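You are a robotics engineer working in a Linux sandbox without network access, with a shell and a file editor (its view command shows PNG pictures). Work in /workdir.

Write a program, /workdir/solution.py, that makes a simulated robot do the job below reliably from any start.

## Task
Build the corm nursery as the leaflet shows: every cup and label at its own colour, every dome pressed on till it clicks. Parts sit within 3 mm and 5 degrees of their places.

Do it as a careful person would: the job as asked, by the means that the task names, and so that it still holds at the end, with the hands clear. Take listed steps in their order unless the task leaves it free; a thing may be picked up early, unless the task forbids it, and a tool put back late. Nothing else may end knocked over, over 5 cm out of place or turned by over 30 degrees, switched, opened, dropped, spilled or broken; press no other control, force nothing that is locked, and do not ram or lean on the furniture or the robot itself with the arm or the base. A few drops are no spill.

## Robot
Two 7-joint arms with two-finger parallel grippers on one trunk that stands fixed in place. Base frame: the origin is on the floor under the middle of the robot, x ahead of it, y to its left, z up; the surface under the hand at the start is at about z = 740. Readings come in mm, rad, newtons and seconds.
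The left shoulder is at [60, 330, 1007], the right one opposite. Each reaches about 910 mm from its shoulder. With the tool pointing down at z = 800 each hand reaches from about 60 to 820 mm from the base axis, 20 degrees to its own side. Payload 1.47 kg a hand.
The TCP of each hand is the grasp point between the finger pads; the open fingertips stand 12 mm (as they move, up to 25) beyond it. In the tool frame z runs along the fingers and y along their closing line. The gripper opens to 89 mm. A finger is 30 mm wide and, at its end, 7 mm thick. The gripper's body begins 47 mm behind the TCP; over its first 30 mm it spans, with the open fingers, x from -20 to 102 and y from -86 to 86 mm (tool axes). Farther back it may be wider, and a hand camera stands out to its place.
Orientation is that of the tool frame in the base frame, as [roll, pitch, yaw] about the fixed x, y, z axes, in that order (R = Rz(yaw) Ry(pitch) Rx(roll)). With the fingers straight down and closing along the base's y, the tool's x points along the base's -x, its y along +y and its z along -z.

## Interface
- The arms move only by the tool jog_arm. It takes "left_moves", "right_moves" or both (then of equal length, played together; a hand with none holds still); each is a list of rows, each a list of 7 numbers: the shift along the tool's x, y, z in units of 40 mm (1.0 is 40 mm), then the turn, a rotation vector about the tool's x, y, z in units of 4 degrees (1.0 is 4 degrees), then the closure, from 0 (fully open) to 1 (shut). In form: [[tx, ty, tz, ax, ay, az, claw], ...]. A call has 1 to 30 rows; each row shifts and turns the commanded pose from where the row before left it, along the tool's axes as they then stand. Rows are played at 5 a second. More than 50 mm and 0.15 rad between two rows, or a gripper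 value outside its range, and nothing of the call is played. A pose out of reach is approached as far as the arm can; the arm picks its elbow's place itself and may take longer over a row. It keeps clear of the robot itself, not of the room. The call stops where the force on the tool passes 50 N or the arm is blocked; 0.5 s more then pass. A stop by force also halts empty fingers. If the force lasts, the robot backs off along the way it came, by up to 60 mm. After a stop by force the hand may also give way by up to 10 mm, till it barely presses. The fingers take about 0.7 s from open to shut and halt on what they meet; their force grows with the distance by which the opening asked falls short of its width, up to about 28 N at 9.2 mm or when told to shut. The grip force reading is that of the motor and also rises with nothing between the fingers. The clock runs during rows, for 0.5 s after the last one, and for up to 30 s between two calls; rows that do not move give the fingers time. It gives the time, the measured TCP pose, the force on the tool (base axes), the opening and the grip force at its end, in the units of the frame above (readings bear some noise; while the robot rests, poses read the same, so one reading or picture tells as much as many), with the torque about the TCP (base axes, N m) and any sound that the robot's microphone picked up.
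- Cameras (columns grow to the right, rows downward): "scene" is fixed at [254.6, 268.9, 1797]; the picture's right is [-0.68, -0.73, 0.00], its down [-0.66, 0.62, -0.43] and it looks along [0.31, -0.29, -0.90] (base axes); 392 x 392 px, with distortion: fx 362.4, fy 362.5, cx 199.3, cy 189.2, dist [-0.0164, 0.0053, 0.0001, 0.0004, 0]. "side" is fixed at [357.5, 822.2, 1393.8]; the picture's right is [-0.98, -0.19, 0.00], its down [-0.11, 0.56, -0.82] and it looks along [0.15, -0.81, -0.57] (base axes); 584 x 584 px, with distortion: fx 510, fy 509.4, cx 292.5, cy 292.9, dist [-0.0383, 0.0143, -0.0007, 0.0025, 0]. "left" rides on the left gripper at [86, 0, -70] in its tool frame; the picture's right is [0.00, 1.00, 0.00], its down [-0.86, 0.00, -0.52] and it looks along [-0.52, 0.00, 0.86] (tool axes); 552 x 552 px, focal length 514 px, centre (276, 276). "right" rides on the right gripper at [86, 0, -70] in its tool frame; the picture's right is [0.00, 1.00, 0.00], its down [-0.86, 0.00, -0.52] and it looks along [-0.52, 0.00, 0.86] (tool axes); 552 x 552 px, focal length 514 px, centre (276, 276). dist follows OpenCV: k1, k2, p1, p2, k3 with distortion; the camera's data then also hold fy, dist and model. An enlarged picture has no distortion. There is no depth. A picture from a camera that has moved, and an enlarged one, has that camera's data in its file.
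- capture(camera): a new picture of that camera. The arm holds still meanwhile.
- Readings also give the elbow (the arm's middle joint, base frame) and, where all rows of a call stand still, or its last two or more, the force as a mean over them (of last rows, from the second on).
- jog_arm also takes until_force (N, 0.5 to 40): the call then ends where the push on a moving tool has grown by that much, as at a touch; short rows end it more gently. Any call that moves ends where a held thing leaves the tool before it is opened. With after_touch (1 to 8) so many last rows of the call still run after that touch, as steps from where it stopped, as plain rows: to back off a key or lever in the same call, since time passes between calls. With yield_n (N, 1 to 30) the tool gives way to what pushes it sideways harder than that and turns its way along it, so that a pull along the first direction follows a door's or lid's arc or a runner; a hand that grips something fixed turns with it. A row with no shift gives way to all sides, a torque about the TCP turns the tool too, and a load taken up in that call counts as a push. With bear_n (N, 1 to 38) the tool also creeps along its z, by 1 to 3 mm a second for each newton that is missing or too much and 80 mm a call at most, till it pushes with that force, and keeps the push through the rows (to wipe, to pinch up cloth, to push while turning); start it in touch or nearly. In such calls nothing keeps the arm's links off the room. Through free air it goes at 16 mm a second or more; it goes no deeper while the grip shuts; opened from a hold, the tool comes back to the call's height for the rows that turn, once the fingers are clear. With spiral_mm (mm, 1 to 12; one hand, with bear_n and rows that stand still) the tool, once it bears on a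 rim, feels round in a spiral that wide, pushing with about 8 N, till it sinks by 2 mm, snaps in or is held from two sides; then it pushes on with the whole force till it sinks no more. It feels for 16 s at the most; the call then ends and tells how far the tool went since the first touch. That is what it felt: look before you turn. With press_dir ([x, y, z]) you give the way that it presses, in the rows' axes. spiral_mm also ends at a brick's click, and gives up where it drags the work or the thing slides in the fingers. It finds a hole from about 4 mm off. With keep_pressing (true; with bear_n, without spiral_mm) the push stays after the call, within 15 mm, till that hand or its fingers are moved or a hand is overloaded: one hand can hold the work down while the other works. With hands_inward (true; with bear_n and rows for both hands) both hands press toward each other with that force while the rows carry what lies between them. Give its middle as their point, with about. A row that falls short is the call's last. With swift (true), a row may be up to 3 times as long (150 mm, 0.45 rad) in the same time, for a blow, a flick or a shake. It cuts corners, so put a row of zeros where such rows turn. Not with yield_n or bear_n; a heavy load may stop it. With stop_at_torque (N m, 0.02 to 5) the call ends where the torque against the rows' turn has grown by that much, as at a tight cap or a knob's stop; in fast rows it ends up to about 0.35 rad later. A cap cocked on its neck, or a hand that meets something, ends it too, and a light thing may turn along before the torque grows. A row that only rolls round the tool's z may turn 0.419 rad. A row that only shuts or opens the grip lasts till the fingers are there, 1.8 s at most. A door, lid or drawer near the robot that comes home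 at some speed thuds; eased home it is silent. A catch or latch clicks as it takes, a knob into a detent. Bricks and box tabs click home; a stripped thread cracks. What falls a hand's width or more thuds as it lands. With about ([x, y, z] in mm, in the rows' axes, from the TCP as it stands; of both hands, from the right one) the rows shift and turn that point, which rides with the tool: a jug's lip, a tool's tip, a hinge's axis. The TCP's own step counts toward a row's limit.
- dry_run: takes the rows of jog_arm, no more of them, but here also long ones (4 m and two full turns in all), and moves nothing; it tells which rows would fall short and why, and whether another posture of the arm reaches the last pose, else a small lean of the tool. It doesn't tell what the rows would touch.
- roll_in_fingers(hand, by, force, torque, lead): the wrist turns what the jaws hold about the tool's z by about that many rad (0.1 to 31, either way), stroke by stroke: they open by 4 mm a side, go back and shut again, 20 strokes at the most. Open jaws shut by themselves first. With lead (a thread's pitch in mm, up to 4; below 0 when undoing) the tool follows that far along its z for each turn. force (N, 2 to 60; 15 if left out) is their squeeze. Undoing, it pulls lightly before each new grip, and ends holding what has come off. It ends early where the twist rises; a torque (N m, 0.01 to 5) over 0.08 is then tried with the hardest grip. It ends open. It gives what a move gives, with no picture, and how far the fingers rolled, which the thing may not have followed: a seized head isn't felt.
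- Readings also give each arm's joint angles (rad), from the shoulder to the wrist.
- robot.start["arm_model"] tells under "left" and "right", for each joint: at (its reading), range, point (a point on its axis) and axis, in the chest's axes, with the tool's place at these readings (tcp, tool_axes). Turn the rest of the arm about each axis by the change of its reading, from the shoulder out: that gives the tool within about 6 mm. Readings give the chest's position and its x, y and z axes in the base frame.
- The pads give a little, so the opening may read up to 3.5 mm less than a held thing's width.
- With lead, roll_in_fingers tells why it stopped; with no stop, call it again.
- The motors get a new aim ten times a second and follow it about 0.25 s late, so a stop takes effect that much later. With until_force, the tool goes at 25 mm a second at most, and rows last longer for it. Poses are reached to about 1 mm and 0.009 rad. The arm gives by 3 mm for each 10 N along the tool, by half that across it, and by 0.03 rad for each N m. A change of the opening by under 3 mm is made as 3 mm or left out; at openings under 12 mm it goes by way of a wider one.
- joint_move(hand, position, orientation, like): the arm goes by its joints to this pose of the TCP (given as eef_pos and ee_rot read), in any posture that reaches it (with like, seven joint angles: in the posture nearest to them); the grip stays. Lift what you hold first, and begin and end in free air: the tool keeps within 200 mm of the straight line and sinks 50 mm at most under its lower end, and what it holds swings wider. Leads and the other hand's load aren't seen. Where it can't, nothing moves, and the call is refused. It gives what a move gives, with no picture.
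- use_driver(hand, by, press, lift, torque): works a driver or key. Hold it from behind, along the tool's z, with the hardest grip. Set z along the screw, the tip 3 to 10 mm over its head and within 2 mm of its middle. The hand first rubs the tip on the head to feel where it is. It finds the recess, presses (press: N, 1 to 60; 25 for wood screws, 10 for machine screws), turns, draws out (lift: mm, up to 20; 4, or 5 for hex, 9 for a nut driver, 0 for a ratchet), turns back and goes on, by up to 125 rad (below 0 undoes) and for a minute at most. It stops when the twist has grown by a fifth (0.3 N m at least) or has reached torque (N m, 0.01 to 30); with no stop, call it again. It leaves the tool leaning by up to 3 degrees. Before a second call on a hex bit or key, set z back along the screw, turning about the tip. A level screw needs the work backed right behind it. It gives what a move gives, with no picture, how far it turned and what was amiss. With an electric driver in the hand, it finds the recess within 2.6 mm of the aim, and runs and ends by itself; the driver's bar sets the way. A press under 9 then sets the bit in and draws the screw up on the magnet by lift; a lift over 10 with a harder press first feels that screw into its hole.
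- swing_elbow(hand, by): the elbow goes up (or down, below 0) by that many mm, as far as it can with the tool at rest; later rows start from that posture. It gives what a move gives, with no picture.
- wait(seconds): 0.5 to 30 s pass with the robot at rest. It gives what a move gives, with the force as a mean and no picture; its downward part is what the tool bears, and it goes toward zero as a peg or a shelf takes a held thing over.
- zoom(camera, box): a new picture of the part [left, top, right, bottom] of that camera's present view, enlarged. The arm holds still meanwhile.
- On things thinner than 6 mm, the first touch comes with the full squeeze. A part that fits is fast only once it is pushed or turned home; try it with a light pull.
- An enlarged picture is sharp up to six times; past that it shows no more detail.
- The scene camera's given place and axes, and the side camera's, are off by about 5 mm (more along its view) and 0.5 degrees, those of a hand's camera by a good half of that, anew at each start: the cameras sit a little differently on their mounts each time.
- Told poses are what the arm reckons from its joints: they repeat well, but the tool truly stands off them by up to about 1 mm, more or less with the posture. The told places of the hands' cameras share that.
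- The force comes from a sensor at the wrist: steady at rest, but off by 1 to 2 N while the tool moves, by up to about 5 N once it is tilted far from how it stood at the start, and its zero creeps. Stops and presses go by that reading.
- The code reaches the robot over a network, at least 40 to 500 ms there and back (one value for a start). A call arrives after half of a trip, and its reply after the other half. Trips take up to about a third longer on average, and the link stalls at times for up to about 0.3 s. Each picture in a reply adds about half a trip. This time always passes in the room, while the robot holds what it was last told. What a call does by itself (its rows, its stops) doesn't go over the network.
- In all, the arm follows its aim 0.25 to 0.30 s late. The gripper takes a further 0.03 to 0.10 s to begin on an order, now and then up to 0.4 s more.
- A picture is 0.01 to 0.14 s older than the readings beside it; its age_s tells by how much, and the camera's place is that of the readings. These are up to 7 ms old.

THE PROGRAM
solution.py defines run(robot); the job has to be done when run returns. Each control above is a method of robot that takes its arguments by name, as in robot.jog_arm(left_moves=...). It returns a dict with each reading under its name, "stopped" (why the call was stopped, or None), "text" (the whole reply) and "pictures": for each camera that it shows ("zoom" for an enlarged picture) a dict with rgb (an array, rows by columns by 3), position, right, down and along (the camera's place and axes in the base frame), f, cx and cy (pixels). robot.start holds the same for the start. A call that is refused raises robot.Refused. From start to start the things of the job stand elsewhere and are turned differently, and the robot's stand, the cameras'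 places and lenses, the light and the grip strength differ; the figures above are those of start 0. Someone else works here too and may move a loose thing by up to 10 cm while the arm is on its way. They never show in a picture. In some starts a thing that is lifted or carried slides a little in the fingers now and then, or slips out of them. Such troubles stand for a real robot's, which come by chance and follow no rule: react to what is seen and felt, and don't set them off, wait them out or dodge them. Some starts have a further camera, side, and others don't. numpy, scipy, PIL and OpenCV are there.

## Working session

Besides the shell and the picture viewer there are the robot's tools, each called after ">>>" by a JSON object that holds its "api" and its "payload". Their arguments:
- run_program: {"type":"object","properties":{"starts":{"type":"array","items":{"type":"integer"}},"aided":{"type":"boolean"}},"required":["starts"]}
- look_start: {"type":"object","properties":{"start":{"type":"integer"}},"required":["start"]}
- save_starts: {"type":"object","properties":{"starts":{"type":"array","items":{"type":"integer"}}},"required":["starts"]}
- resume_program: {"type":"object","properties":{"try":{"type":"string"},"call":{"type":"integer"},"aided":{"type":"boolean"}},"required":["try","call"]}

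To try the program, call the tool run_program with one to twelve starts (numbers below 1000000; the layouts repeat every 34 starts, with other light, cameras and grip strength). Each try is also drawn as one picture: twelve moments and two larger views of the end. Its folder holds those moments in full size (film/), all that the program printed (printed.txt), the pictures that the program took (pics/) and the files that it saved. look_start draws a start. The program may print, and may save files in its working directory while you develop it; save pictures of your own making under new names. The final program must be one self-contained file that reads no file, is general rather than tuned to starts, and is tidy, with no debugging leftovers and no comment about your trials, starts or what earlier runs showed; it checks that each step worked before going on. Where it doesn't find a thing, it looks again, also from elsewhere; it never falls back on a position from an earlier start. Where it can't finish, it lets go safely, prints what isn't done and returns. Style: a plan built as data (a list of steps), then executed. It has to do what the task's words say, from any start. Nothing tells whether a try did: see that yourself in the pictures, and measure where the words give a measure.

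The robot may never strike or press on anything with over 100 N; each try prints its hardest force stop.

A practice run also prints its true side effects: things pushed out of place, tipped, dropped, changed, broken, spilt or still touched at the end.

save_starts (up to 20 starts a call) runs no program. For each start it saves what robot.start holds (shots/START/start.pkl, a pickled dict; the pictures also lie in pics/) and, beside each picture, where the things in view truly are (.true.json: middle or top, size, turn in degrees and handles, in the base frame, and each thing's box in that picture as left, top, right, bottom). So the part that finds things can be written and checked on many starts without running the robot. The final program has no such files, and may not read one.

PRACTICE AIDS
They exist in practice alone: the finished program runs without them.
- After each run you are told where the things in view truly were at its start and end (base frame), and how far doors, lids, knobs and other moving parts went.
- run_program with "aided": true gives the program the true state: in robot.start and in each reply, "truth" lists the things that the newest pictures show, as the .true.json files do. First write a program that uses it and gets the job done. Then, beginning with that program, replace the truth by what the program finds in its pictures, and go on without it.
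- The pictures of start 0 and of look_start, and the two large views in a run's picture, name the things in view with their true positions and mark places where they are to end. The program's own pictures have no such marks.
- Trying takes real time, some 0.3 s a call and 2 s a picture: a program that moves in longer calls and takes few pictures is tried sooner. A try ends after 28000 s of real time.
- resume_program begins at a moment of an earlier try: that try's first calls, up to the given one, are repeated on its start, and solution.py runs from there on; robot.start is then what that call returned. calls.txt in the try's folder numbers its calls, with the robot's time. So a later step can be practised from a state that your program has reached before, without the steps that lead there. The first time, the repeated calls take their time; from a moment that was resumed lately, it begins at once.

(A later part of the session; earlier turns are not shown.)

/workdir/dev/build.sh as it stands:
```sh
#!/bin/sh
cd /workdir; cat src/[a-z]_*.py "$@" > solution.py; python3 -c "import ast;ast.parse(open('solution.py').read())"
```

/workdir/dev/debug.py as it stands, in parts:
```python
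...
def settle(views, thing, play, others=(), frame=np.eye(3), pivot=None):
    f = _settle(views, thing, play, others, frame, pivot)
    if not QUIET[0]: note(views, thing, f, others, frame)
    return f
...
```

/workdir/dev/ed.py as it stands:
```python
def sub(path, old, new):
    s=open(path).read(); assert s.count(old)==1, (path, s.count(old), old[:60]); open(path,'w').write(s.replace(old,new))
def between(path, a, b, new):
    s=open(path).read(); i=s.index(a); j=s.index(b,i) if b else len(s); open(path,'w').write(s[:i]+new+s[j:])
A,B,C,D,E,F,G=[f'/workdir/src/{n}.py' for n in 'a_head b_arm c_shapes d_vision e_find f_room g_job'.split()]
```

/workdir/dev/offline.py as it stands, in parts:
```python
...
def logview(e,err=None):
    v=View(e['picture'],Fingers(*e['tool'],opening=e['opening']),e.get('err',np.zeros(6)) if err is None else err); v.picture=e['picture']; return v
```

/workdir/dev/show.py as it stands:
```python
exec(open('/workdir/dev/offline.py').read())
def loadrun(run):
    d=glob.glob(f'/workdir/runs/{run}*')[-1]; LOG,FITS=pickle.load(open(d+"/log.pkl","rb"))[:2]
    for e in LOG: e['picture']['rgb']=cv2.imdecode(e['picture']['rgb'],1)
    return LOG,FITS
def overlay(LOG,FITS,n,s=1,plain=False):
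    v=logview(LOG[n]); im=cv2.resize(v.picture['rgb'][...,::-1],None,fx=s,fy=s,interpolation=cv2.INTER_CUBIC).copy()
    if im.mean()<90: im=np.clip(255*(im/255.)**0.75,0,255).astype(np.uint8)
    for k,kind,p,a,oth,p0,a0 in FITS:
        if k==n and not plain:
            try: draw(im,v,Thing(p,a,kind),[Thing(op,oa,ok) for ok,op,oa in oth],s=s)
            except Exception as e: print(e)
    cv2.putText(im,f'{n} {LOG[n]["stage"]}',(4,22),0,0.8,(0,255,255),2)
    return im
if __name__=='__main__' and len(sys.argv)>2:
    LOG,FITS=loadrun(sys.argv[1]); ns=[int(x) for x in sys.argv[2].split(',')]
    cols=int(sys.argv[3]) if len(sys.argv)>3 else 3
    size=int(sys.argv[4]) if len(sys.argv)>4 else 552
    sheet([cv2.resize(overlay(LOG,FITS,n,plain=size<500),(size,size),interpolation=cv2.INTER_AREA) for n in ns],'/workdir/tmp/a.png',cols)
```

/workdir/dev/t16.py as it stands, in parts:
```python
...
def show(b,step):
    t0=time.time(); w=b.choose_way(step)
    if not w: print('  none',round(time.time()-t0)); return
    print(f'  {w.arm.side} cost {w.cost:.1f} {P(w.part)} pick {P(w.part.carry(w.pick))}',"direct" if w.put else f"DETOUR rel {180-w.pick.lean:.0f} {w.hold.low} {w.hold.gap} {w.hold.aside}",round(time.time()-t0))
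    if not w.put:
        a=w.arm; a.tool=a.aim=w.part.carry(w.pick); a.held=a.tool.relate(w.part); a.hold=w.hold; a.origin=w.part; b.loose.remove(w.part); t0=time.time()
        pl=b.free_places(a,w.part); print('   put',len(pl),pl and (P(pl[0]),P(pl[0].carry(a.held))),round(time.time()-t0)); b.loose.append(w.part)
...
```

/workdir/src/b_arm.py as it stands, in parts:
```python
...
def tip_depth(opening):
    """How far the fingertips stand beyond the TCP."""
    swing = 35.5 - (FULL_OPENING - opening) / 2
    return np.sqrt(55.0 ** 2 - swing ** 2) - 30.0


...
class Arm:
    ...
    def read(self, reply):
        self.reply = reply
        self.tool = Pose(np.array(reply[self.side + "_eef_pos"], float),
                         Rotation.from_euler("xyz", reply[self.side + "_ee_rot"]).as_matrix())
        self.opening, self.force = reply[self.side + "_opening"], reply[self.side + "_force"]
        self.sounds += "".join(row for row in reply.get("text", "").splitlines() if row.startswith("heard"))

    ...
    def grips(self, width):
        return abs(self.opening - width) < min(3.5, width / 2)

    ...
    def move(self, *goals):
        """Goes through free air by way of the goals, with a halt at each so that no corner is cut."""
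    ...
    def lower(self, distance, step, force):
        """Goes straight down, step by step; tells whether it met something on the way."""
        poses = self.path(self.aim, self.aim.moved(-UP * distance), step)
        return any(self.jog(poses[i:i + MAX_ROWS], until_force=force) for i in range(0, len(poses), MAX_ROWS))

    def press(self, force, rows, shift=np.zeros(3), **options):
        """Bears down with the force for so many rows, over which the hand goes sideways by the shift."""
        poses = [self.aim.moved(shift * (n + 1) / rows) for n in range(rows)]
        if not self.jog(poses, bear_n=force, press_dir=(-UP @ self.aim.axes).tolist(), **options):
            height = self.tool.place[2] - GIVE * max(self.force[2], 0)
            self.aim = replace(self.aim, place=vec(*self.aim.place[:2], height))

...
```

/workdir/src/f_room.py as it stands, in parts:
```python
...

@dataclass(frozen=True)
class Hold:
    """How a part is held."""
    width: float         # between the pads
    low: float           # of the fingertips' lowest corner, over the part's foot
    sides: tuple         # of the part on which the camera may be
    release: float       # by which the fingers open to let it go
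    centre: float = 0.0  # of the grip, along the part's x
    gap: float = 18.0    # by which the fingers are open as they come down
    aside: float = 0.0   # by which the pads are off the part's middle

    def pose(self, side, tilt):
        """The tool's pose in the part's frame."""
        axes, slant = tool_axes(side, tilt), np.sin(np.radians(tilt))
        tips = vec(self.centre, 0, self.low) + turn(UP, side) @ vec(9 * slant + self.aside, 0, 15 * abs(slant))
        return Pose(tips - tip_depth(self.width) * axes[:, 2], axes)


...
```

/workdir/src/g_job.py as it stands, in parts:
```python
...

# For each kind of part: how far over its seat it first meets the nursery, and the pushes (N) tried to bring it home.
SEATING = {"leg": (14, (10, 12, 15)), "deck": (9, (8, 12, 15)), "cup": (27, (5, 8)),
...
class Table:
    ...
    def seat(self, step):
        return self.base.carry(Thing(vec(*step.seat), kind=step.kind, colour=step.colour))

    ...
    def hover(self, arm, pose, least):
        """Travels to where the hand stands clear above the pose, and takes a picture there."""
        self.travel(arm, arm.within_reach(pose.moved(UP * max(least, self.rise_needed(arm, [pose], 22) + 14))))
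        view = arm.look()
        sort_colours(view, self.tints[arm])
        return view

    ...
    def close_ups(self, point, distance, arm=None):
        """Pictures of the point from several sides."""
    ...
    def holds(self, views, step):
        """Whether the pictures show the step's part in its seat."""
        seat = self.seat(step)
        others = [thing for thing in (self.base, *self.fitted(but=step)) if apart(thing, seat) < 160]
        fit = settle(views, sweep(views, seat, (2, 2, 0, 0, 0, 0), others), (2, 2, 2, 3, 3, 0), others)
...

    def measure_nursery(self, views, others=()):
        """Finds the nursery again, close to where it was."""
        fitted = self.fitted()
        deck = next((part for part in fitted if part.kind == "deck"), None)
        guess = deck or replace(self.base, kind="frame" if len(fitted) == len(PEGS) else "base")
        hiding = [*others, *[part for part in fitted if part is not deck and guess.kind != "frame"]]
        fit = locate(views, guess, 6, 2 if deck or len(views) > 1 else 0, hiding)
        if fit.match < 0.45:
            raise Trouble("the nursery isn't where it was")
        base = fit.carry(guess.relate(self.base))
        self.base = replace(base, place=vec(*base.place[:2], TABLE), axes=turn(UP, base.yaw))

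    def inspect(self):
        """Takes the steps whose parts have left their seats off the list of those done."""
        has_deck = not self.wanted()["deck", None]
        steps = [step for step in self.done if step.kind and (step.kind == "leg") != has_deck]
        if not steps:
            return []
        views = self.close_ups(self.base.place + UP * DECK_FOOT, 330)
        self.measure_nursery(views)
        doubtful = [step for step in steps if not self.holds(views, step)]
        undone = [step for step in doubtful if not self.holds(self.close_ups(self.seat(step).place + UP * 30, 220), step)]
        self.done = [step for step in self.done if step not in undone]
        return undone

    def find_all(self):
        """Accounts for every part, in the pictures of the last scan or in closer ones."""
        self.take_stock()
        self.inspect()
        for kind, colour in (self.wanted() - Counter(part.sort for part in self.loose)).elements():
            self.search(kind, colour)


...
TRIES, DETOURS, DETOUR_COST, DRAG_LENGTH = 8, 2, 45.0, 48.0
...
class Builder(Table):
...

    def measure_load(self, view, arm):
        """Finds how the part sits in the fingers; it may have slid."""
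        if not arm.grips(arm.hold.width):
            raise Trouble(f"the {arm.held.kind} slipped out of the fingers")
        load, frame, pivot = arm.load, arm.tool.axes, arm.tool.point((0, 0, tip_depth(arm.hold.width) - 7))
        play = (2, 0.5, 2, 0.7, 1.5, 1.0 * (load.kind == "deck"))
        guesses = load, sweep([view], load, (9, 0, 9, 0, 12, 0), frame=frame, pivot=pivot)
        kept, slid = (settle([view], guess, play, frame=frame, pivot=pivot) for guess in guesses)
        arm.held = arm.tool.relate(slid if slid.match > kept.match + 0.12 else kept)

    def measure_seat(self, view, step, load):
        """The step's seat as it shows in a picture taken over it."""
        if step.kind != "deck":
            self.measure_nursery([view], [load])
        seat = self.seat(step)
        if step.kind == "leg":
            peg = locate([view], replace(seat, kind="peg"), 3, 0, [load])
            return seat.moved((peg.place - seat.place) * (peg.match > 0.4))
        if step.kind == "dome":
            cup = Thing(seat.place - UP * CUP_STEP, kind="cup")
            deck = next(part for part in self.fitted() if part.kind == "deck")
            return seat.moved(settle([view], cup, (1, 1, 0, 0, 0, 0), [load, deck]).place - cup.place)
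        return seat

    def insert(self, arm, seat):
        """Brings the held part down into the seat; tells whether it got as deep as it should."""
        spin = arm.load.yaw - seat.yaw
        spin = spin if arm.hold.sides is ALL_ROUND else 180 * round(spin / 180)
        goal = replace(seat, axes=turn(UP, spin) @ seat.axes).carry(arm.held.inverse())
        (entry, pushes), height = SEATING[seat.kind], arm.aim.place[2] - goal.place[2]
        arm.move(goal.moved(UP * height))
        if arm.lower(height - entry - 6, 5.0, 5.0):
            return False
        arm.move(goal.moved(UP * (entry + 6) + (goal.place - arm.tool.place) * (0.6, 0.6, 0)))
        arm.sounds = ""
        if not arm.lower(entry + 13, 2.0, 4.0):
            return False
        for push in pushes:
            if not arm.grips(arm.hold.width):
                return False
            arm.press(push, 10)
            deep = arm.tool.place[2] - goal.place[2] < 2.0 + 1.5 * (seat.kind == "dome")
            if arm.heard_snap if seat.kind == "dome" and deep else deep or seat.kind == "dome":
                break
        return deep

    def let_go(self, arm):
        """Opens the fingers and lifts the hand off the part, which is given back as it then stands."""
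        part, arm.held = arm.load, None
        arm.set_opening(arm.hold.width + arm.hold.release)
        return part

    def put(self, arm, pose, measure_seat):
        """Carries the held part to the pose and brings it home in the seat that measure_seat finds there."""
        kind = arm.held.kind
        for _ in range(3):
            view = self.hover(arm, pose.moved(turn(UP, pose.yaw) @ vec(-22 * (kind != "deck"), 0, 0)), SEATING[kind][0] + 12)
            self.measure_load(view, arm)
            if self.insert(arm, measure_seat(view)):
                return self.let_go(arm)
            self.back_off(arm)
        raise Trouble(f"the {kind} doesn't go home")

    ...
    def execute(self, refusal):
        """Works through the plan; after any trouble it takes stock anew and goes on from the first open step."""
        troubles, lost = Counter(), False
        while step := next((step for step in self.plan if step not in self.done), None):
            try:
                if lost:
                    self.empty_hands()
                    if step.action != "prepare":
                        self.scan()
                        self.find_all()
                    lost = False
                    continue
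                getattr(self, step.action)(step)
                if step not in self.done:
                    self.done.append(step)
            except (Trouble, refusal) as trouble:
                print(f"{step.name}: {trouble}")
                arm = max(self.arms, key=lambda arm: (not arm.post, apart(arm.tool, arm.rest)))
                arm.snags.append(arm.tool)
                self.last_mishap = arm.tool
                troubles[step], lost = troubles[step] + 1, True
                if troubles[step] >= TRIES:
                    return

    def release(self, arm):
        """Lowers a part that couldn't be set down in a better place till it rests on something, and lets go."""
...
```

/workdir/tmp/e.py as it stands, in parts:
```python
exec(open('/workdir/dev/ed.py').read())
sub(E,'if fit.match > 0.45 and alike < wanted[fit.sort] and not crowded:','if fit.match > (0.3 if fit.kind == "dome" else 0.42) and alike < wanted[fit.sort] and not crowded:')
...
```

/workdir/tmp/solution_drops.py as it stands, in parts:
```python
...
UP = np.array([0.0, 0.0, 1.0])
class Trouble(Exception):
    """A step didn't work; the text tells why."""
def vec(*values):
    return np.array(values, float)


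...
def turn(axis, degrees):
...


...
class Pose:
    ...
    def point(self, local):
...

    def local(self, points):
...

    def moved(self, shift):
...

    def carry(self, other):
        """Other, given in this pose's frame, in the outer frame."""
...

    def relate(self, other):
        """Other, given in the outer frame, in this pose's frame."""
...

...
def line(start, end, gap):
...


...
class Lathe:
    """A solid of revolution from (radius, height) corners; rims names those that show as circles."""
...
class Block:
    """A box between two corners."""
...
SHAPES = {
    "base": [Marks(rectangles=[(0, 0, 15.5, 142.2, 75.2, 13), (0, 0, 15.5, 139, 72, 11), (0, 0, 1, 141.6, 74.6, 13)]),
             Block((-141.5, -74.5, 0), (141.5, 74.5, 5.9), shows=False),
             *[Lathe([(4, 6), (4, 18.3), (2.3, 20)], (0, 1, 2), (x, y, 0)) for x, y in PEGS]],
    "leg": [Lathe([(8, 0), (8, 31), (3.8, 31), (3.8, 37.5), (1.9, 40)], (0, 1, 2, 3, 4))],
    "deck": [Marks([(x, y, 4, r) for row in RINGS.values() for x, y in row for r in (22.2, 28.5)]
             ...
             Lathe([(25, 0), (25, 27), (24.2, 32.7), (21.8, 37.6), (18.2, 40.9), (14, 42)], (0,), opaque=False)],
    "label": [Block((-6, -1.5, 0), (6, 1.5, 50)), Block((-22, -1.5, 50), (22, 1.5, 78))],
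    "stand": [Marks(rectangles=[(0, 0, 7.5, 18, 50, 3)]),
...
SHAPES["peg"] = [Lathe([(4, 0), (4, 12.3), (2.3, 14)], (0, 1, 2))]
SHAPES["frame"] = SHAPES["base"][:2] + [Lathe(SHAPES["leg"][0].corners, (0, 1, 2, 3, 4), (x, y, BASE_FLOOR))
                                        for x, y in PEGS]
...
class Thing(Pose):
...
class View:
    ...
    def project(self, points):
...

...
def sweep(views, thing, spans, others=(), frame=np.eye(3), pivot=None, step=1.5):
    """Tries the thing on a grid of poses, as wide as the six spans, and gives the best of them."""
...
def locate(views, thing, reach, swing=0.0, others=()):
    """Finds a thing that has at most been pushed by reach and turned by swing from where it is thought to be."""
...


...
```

```bash
cd /workdir; python3 - <<'E'
exec(open('dev/ed.py').read())
sub(C,'''SHAPES["frame"] =''','''SHAPES["dull dome"] = [Lathe(solid.corners, solid.rims) for solid in SHAPES["dome"]]
SHAPES["frame"] =''')
sub(G,'''        hiding = [*others, *[part for part in fitted if part is not deck and guess.kind != "frame"]]
        fit = locate(views, guess, 6, 2 if deck or len(views) > 1 else 0, hiding)
        if fit.match < 0.45:
''','''        hiding = [replace(part, kind="dull dome") if part.kind == "dome" else part
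                  for part in fitted if part is not deck and guess.kind != "frame"]
        fit = locate(views, guess, 6, 2 if deck or len(views) > 1 else 0, [*others, *hiding])
        if fit.match < 0.42:
''')
between(G,'''        doubtful = [step for step in steps''','''    def find_all(''','''        for step in reversed(steps):
            covered = step.kind == "cup" and any(top.kind == "dome" and top.seat[:2] == step.seat[:2] for top in self.done)
            if not (covered or self.holds(views, step)
                    or self.holds(self.close_ups(self.seat(step).place + UP * 30, 220), step)):
                self.done.remove(step)
        return [step for step in steps if step not in self.done]

''')
between(G,'# For each kind of part: how far','@dataclass(frozen=True)\nclass Step','''
@dataclass(frozen=True)
class Seating:
    """How a kind of part goes into its seat."""
    entry: float   # how far over the seat it first meets the nursery
    slack: float   # how much too high the hand may end, as the part may have slid in the fingers
    pushes: tuple  # in N, tried one after the other


SEATING = {"leg": Seating(14, 4.5, (10, 12, 15)), "deck": Seating(9, 2.5, (8, 12, 15)), "cup": Seating(27, 6, (5, 8)),
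           "dome": Seating(8, 4.5, (10, 21, 30)), "label": Seating(22, 9, (6, 10))}


''')
between(G,'''        (entry, pushes), height = SEATING''','''    def let_go(''','''        seating, height = SEATING[seat.kind], arm.aim.place[2] - goal.place[2]
        arm.move(goal.moved(UP * height))
        if arm.lower(height - seating.entry - 6, 5.0, 5.0):
            return False
        arm.move(goal.moved(UP * (seating.entry + 6) + (goal.place - arm.tool.place) * (0.6, 0.6, 0)))
        arm.sounds = ""
        if not arm.lower(seating.entry + 13, 2.0, 4.0):
            return False
        for push in seating.pushes:
            if not arm.grips(arm.hold.width):
                return False
            arm.press(push, 10)
            short = arm.tool.place[2] - goal.place[2]
            if (arm.heard_snap or short > seating.slack) if seat.kind == "dome" else short < 2.0:
                break
        return short < seating.slack or seat.kind == "dome" and arm.heard_snap

''')
sub(G,'''        for _ in range(3):
            view = self.hover(arm, pose.moved(turn(UP, pose.yaw) @ vec(-22 * (kind != "deck"), 0, 0)), SEATING[kind][0] + 12)
            self.measure_load(view, arm)
''','''        aside = pose.moved(turn(UP, pose.yaw) @ vec(-22 * (kind != "deck"), 0, 0))
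        for attempt in range(3):
            view = self.hover(arm, aside, SEATING[kind].entry + 12)
            self.measure_load(view, arm, jolted=attempt > 0)
''')
between(G,'    def measure_load(','    def measure_seat(','''    def measure_load(self, view, arm, jolted=False):
        """Finds how the part sits in the fingers; it may have slid. Of a label seen edge on, that shows badly."""
        if not arm.grips(arm.hold.width):
            raise Trouble(f"the {arm.held.kind} slipped out of the fingers")
        load, frame, pivot = arm.load, arm.tool.axes, arm.tool.point((0, 0, tip_depth(arm.hold.width) - 7))
        play = (2, 0.5, 2, 0.7, 1.5, 1.0 * (load.kind == "deck"))
        edge_on = load.kind == "label" and arm.hold.width < 6
        if edge_on and not jolted:
            rough = sweep([view], load.moved(-4 * UP), (0, 0, 6, 0, 0, 0), step=0.7)
        else:
            rough = sweep([view], load, (9, 0, 9, 0, 12, 0), frame=frame, pivot=pivot)
        kept, slid = (settle([view], guess, play, frame=frame, pivot=pivot) for guess in (load, rough))
        arm.held = arm.tool.relate(slid if slid.match > kept.match + (0.2 if edge_on and jolted else 0.12) else kept)

''')
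sub(G,'''                if troubles[step] >= TRIES:
                    return
''','''                if troubles[step] >= TRIES:
                    self.done = [other for other in self.done if other is not step]
                    return
''')
E
dev/build.sh dev/debug.py; cat > dev/t31.py <<'E'
exec(open('/workdir/dev/show.py').read().split("if __name__")[0])
for run in sys.argv[1:]:
    LOG,FITS=loadrun(run); k=0
    for n,e in enumerate(LOG):
        if e['stage']=='put' and e['held'] and e['held'][2]=='label' and e['opening']<6 and k<3:
            k+=1
            v=logview(e); tool=Pose(*e['tool']); load=tool.carry(Thing(*e['held'])); frame=tool.axes; pivot=tool.point((0,0,tip_depth(3)-7)); play=(2,.5,2,.7,1.5,0)
            s=''
            for dz in (0,3,6):
                g=load.moved(dz*UP)
                rough=sweep([v],g.moved(-4*UP),(0,0,6,0,0,0),step=0.7)
                a,b=(settle([v],x,play,frame=frame,pivot=pivot) for x in (g,rough))
                s+=f' | kept {tool.local(a.place)[[0,2]]-tool.local(load.place)[[0,2]]} {a.match:.2f} sw {rough.place[2]-load.place[2]:.1f} {tool.local(b.place)[[0,2]]-tool.local(load.place)[[0,2]]} {b.match:.2f}'
            print(run[-2:],n,s)
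E
sed -i '1a np.set_printoptions(precision=1,suppress=True)' dev/t31.py; python3 dev/t31.py 025_start66 025_start67 025_start69 025_start71 031_start72 031_start77 031_start78
```

```text
66 89  | kept [ 0.7 -0.7] 0.87 sw 2.0 [-0.3 -2. ] 0.96 | kept [ 0.3 -3.3] 0.90 sw 2.0 [-0.3 -2. ] 0.96 | kept [ 1.6 -5.8] 0.89 sw 2.0 [-0.3 -2. ] 0.96
66 92  | kept [ 0.  -0.4] 0.91 sw 1.8 [ 0.1 -1.6] 0.93 | kept [ 0.4 -3.2] 0.92 sw 1.8 [ 0.1 -1.7] 0.95 | kept [ 1.7 -5.7] 0.89 sw 1.8 [ 0.1 -1.7] 0.95
67 72  | kept [-0.8 -0.3] 0.97 sw 1.3 [-0.2 -1.2] 0.97 | kept [ 0.7 -3.1] 0.92 sw 1.2 [-0.3 -1.1] 0.97 | kept [ 2.  -5.5] 0.89 sw 1.3 [-0.2 -1.2] 0.97
67 75  | kept [ 0.4 -0.5] 0.91 sw 0.3 [ 0.2 -0.7] 0.95 | kept [ 0.4 -3.1] 0.92 sw 2.4 [ 0.1 -2.6] 0.92 | kept [ 1.4 -5.7] 0.87 sw 2.2 [ 0.1 -2.5] 0.92
69 85  | kept [-0.7 -0.4] 0.97 sw 0.3 [-0.3 -0.6] 0.95 | kept [ 0.3 -3. ] 0.92 sw 2.5 [ 0.1 -2.5] 0.91 | kept [ 0.3 -6. ] 0.83 sw 2.5 [ 0.1 -2.5] 0.91
69 88  | kept [-0.1 -0. ] 0.91 sw 0.6 [-1.1 -0.5] 0.96 | kept [ 0.2 -2.9] 0.92 sw 0.6 [-1.1 -0.5] 0.96 | kept [-0.  -6.2] 0.85 sw 6.8 [ 0.4 -6.5] 0.84
71 76  | kept [ 0.5 -0.6] 0.84 sw 2.0 [-0.5 -1.9] 0.91 | kept [ 0.3 -3.3] 0.86 sw 2.6 [ 0.1 -2.9] 0.86 | kept [ 1.6 -5.7] 0.85 sw 2.7 [ 0.2 -3. ] 0.85
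71 79  | kept [ 1.  -0.6] 0.83 sw 2.0 [-0.3 -2. ] 0.94 | kept [ 0.4 -3.4] 0.92 sw 2.6 [ 0.3 -3. ] 0.90 | kept [ 1.7 -5.7] 0.85 sw 2.4 [ 0.2 -2.9] 0.91
72 72  | kept [ 0.3 -0.6] 0.83 sw 1.3 [-0.8 -1.5] 0.91 | kept [ 0.1 -3.4] 0.88 sw 2.6 [-0.4 -2.4] 0.94 | kept [ 1.4 -5.8] 0.85 sw 2.7 [ 0.  -3.1] 0.91
72 73  | kept [ 0.1 -0.2] 0.94 sw 0.2 [ 0.1 -0.3] 0.94 | kept [ 1.4 -2.7] 0.87 sw 0.2 [ 0.1 -0.3] 0.94 | kept [ 0.1 -6.2] 0.77 sw -0.3 [ 0. -0.] 0.93
72 74  | kept [ 0.1 -0.2] 0.94 sw -0.1 [ 0.1 -0.2] 0.94 | kept [ 1.4 -2.7] 0.88 sw -0.1 [ 0.1 -0.2] 0.94 | kept [ 0.1 -6.2] 0.76 sw -0.1 [ 0.1 -0.2] 0.94
77 72  | kept [ 0.2 -0.4] 0.86 sw 1.3 [ 0.3 -1.5] 0.92 | kept [-0.1 -3.2] 0.92 sw 2.8 [-0.1 -2.5] 0.96 | kept [ 1.5 -6.4] 0.86 sw 2.9 [-0.2 -3.2] 0.92
77 75  | kept [-0.  -0.3] 0.92 sw -1.4 [-0.5  1.3] 0.93 | kept [ 1.1 -2.3] 0.91 sw -0.0 [-0.  -0.2] 0.92 | kept [ 0.1 -5.9] 0.79 sw -0.1 [-0.3  0.6] 0.93
77 76  | kept [ 0. -0.] 0.93 sw 0.1 [ 0. -0.] 0.93 | kept [ 1.  -1.8] 0.91 sw 0.9 [ 0.6 -1.2] 0.92 | kept [-0.  -5.8] 0.79 sw 0.8 [ 0.6 -1.2] 0.92
78 89  | kept [-1.1 -0.3] 0.90 sw 1.1 [-0.7 -1. ] 0.89 | kept [ 0.1 -2.5] 0.88 sw 2.9 [ 0.  -2.4] 0.88 | kept [-0.3 -5.9] 0.82 sw 3.2 [ 0.2 -2.7] 0.88
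78 92  | kept [-1.5  0. ] 0.94 sw 0.4 [-1.4 -0.1] 0.95 | kept [-0.1 -2.7] 0.92 sw 0.4 [-1.4 -0.1] 0.95 | kept [ 1.2 -5.2] 0.88 sw 3.2 [-0.1 -2.8] 0.91
```

```bash
cd /workdir; cat > tmp/z.py <<'E'
exec(open('/workdir/dev/show.py').read().split("if __name__")[0])
ims=[]
for run,n in (('025_start66',89),('025_start67',75),('031_start72',72),('031_start77',75)):
    LOG,FITS=loadrun(run); e=LOG[n]; v=logview(e); tool=Pose(*e['tool']); load=tool.carry(Thing(*e['held']))
    s=5; im=cv2.resize(v.picture['rgb'][...,::-1],None,fx=s,fy=s,interpolation=cv2.INTER_CUBIC).copy()
    sg=np.sign(load.local(v.eye)[0])
    for p in ((6,0),(22,50),(22,78),(6,50)):
        q=v.project(load.point([(sg*p[0],-3,p[1]),(sg*p[0],-2,p[1])]))*s; cv2.line(im,tuple(q[0].astype(int)),tuple(q[1].astype(int)),(0,0,255),1)
    c=(v.project(load.point((0,0,40)))*s).astype(int)
    ims.append(im[230*s:410*s,c[0]-110:c[0]+110])
cv2.imwrite('/workdir/tmp/a.png',np.hstack(ims))
E
python3 tmp/z.py
```

```text
(no output)
```

View /workdir/tmp/a.png

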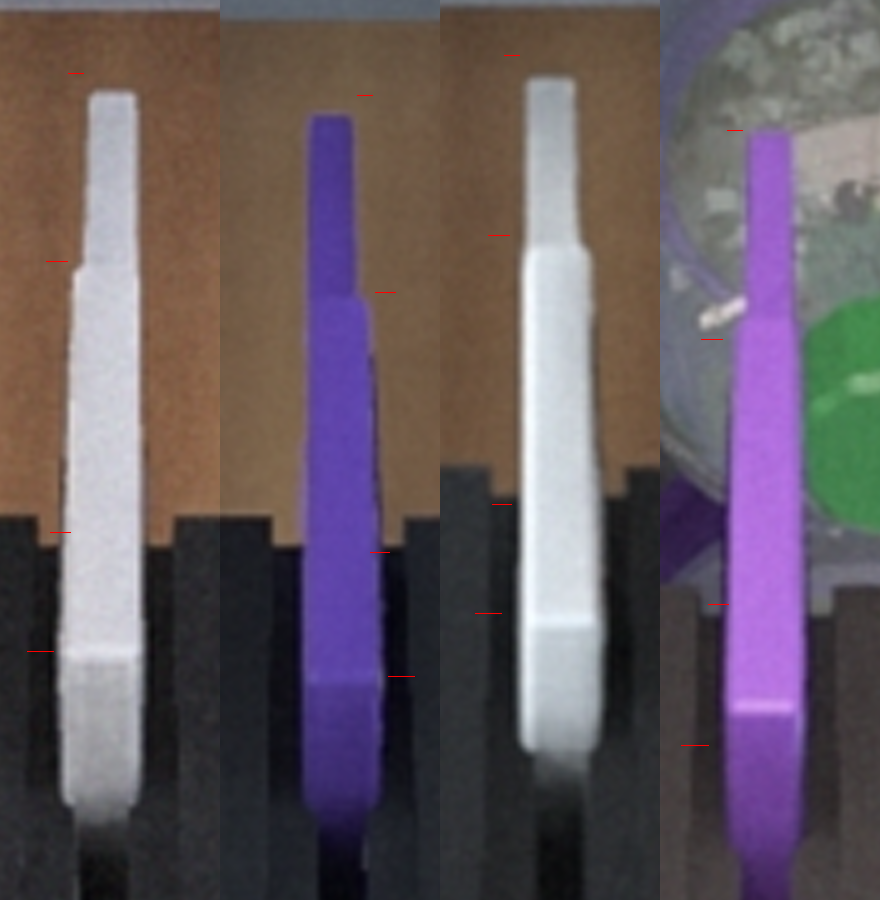

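```bash
cd /workdir; python3 - <<'E'
exec(open('dev/ed.py').read())
sub(C,'''    "label": [Block((-6, -1.5, 0), (6, 1.5, 50)), Block((-22, -1.5, 50), (22, 1.5, 78))],''','''    "label": [Block((-4.5, -1.2, 0), (4.5, 1.2, 2.5), shows=False), Block((-6, -1.5, 2.5), (6, 1.5, 50)),
              Block((-21.8, -1.5, 50.2), (21.8, 1.5, 78))],''')
E
dev/build.sh dev/debug.py; python3 dev/t31.py 025_start66 025_start67 025_start69 025_start71 031_start72 031_start77 031_start78; grep -n '"label"' src/e_find.py
```

```text
66 89  | kept [ 0.3 -0.6] 0.96 sw 0.1 [ 0.3 -0.7] 0.96 | kept [ 1.4 -2.9] 0.92 sw 0.2 [ 0.3 -0.7] 0.96 | kept [ 1.1 -5.7] 0.85 sw 0.2 [ 0.3 -0.7] 0.96
66 92  | kept [ 0.2 -0.4] 0.95 sw 0.1 [ 0.2 -0.5] 0.96 | kept [ 1.4 -2.7] 0.92 sw -0.1 [ 0.2 -0.4] 0.96 | kept [ 2.6 -5.2] 0.89 sw -0.1 [ 0.2 -0.4] 0.96
67 72  | kept [ 0.5 -0.2] 0.98 sw -0.4 [0.4 0.2] 0.98 | kept [ 1.9 -2.7] 0.94 sw -0.3 [0.4 0.1] 0.98 | kept [ 0.4 -6.3] 0.82 sw -0.4 [0.4 0.2] 0.98
67 75  | kept [ 0.3 -0.4] 0.97 sw 0.1 [ 0.3 -0.5] 0.97 | kept [ 1.3 -2.7] 0.95 sw 0.2 [ 0.4 -0.6] 0.97 | kept [-0.  -6.8] 0.81 sw 0.1 [ 0.3 -0.5] 0.97
69 85  | kept [ 0.1 -0.1] 0.96 sw -0.2 [0.1 0. ] 0.96 | kept [ 1.4 -2.6] 0.92 sw -0.1 [ 0.1 -0. ] 0.96 | kept [-0.1 -6.6] 0.82 sw -0.1 [ 0.1 -0. ] 0.96
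69 88  | kept [-0.1  0.1] 0.97 sw -0.4 [-0.1  0.2] 0.97 | kept [ 1.1 -2.5] 0.92 sw 0.2 [-0.1  0.1] 0.97 | kept [-0.1 -6.3] 0.82 sw 0.2 [-0.1  0.1] 0.97
71 76  | kept [ 0.1 -0.5] 0.92 sw 0.6 [ 0.4 -0.9] 0.92 | kept [ 1.5 -3. ] 0.90 sw 0.3 [ 0.3 -0.7] 0.92 | kept [ 0.3 -6.7] 0.73 sw 0.2 [ 0.2 -0.6] 0.92
71 79  | kept [ 0.2 -0.6] 0.96 sw 0.4 [ 0.4 -0.8] 0.96 | kept [ 1.5 -3. ] 0.90 sw 0.1 [ 0.3 -0.7] 0.95 | kept [ 1. -6.] 0.82 sw 0.2 [ 0.4 -0.7] 0.96
72 72  | kept [ 0.  -0.6] 0.92 sw 0.3 [ 0.  -0.7] 0.92 | kept [ 1.2 -3. ] 0.88 sw 0.4 [ 0.1 -0.8] 0.93 | kept [ 0.6 -6.1] 0.80 sw 0.4 [ 0.1 -0.8] 0.95
72 73  | kept [ 1.2 -0.1] 0.93 sw -1.2 [0.9 0.7] 0.94 | kept [ 0.4 -3. ] 0.82 sw -1.2 [0.9 0.7] 0.94 | kept [ 0.2 -6.1] 0.76 sw -1.2 [0.9 0.7] 0.94
72 74  | kept [ 1.3 -0.1] 0.93 sw -2.8 [-0.1  2.5] 0.91 | kept [ 0.3 -3. ] 0.80 sw -2.8 [-0.1  2.5] 0.91 | kept [ 0.2 -6.1] 0.74 sw -2.8 [-0.1  2.5] 0.91
77 72  | kept [-0.3 -0.3] 0.95 sw 0.6 [ 0. -1.] 0.96 | kept [ 0.7 -2.4] 0.96 sw 0.7 [-0.  -1.1] 0.96 | kept [ 0.4 -6.3] 0.82 sw 0.6 [-0.  -1.1] 0.96
77 75  | kept [1.  0.3] 0.91 sw -2.1 [0.1 2.4] 0.95 | kept [ 0.5 -2.3] 0.86 sw -2.2 [0.1 2.4] 0.95 | kept [ 0.1 -5.8] 0.78 sw -2.2 [0.1 2.4] 0.95
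77 76  | kept [-0.  -0.1] 0.89 sw -2.3 [0.2 2.2] 0.93 | kept [-0.3 -3.4] 0.81 sw -2.4 [0.1 2.2] 0.93 | kept [ 0.1 -5.8] 0.78 sw -2.4 [0.2 2.2] 0.93
78 89  | kept [-0.5 -0.2] 0.93 sw 0.8 [ 0.4 -0.7] 0.93 | kept [-0.2 -2.8] 0.88 sw 0.8 [ 0.4 -0.7] 0.93 | kept [-0.3 -6. ] 0.83 sw 0.8 [ 0.4 -0.7] 0.93
78 92  | kept [-0.2  0.1] 0.96 sw 0.2 [-0.2 -0. ] 0.96 | kept [ 1.  -2.3] 0.92 sw 0.2 [-0.2 -0. ] 0.96 | kept [-0.4 -5.9] 0.86 sw 0.2 [-0.2 -0. ] 0.96
156:    if thing.kind == "label":
211:        slots = [stand.carry(Thing(vec(*slot), kind="label", colour=colour)) for slot in STAND_SLOTS]
242:PATCH = {"leg": (17, 7, 7), "cup": (26, 20, 22), "dome": (24, 20, 20), "label": (60, 16, 2), "deck": (4, 40, 4)}
292:    if kind == "label":
300:    round_part = thing.kind not in ("label", "deck")
```

```bash
cd /workdir; python3 - <<'E'
exec(open('dev/ed.py').read())
between(G,'    def measure_load(','    def measure_seat(','''    def measure_load(self, view, arm, jolted=False):
        """Finds how the part sits in the fingers; it may have slid. A label seen edge on shows only its height well."""
        if not arm.grips(arm.hold.width):
            raise Trouble(f"the {arm.held.kind} slipped out of the fingers")
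        load, frame, pivot = arm.load, arm.tool.axes, arm.tool.point((0, 0, tip_depth(arm.hold.width) - 7))
        if load.kind == "label" and arm.hold.width < 6 and not jolted:
            load = rough = sweep([view], load.moved(-3 * UP), (0, 0, 5, 0, 0, 0), step=0.7)
        else:
            rough = sweep([view], load, (9, 0, 9, 0, 12, 0), frame=frame, pivot=pivot)
        play = (2, 0.5, 2, 0.7, 1.5, 1.0 * (load.kind == "deck"))
        kept, slid = (settle([view], guess, play, frame=frame, pivot=pivot) for guess in (load, rough))
        arm.held = arm.tool.relate(slid if slid.match > kept.match + 0.12 else kept)

''')
E
dev/build.sh dev/debug.py
```

```text
(no output)
```

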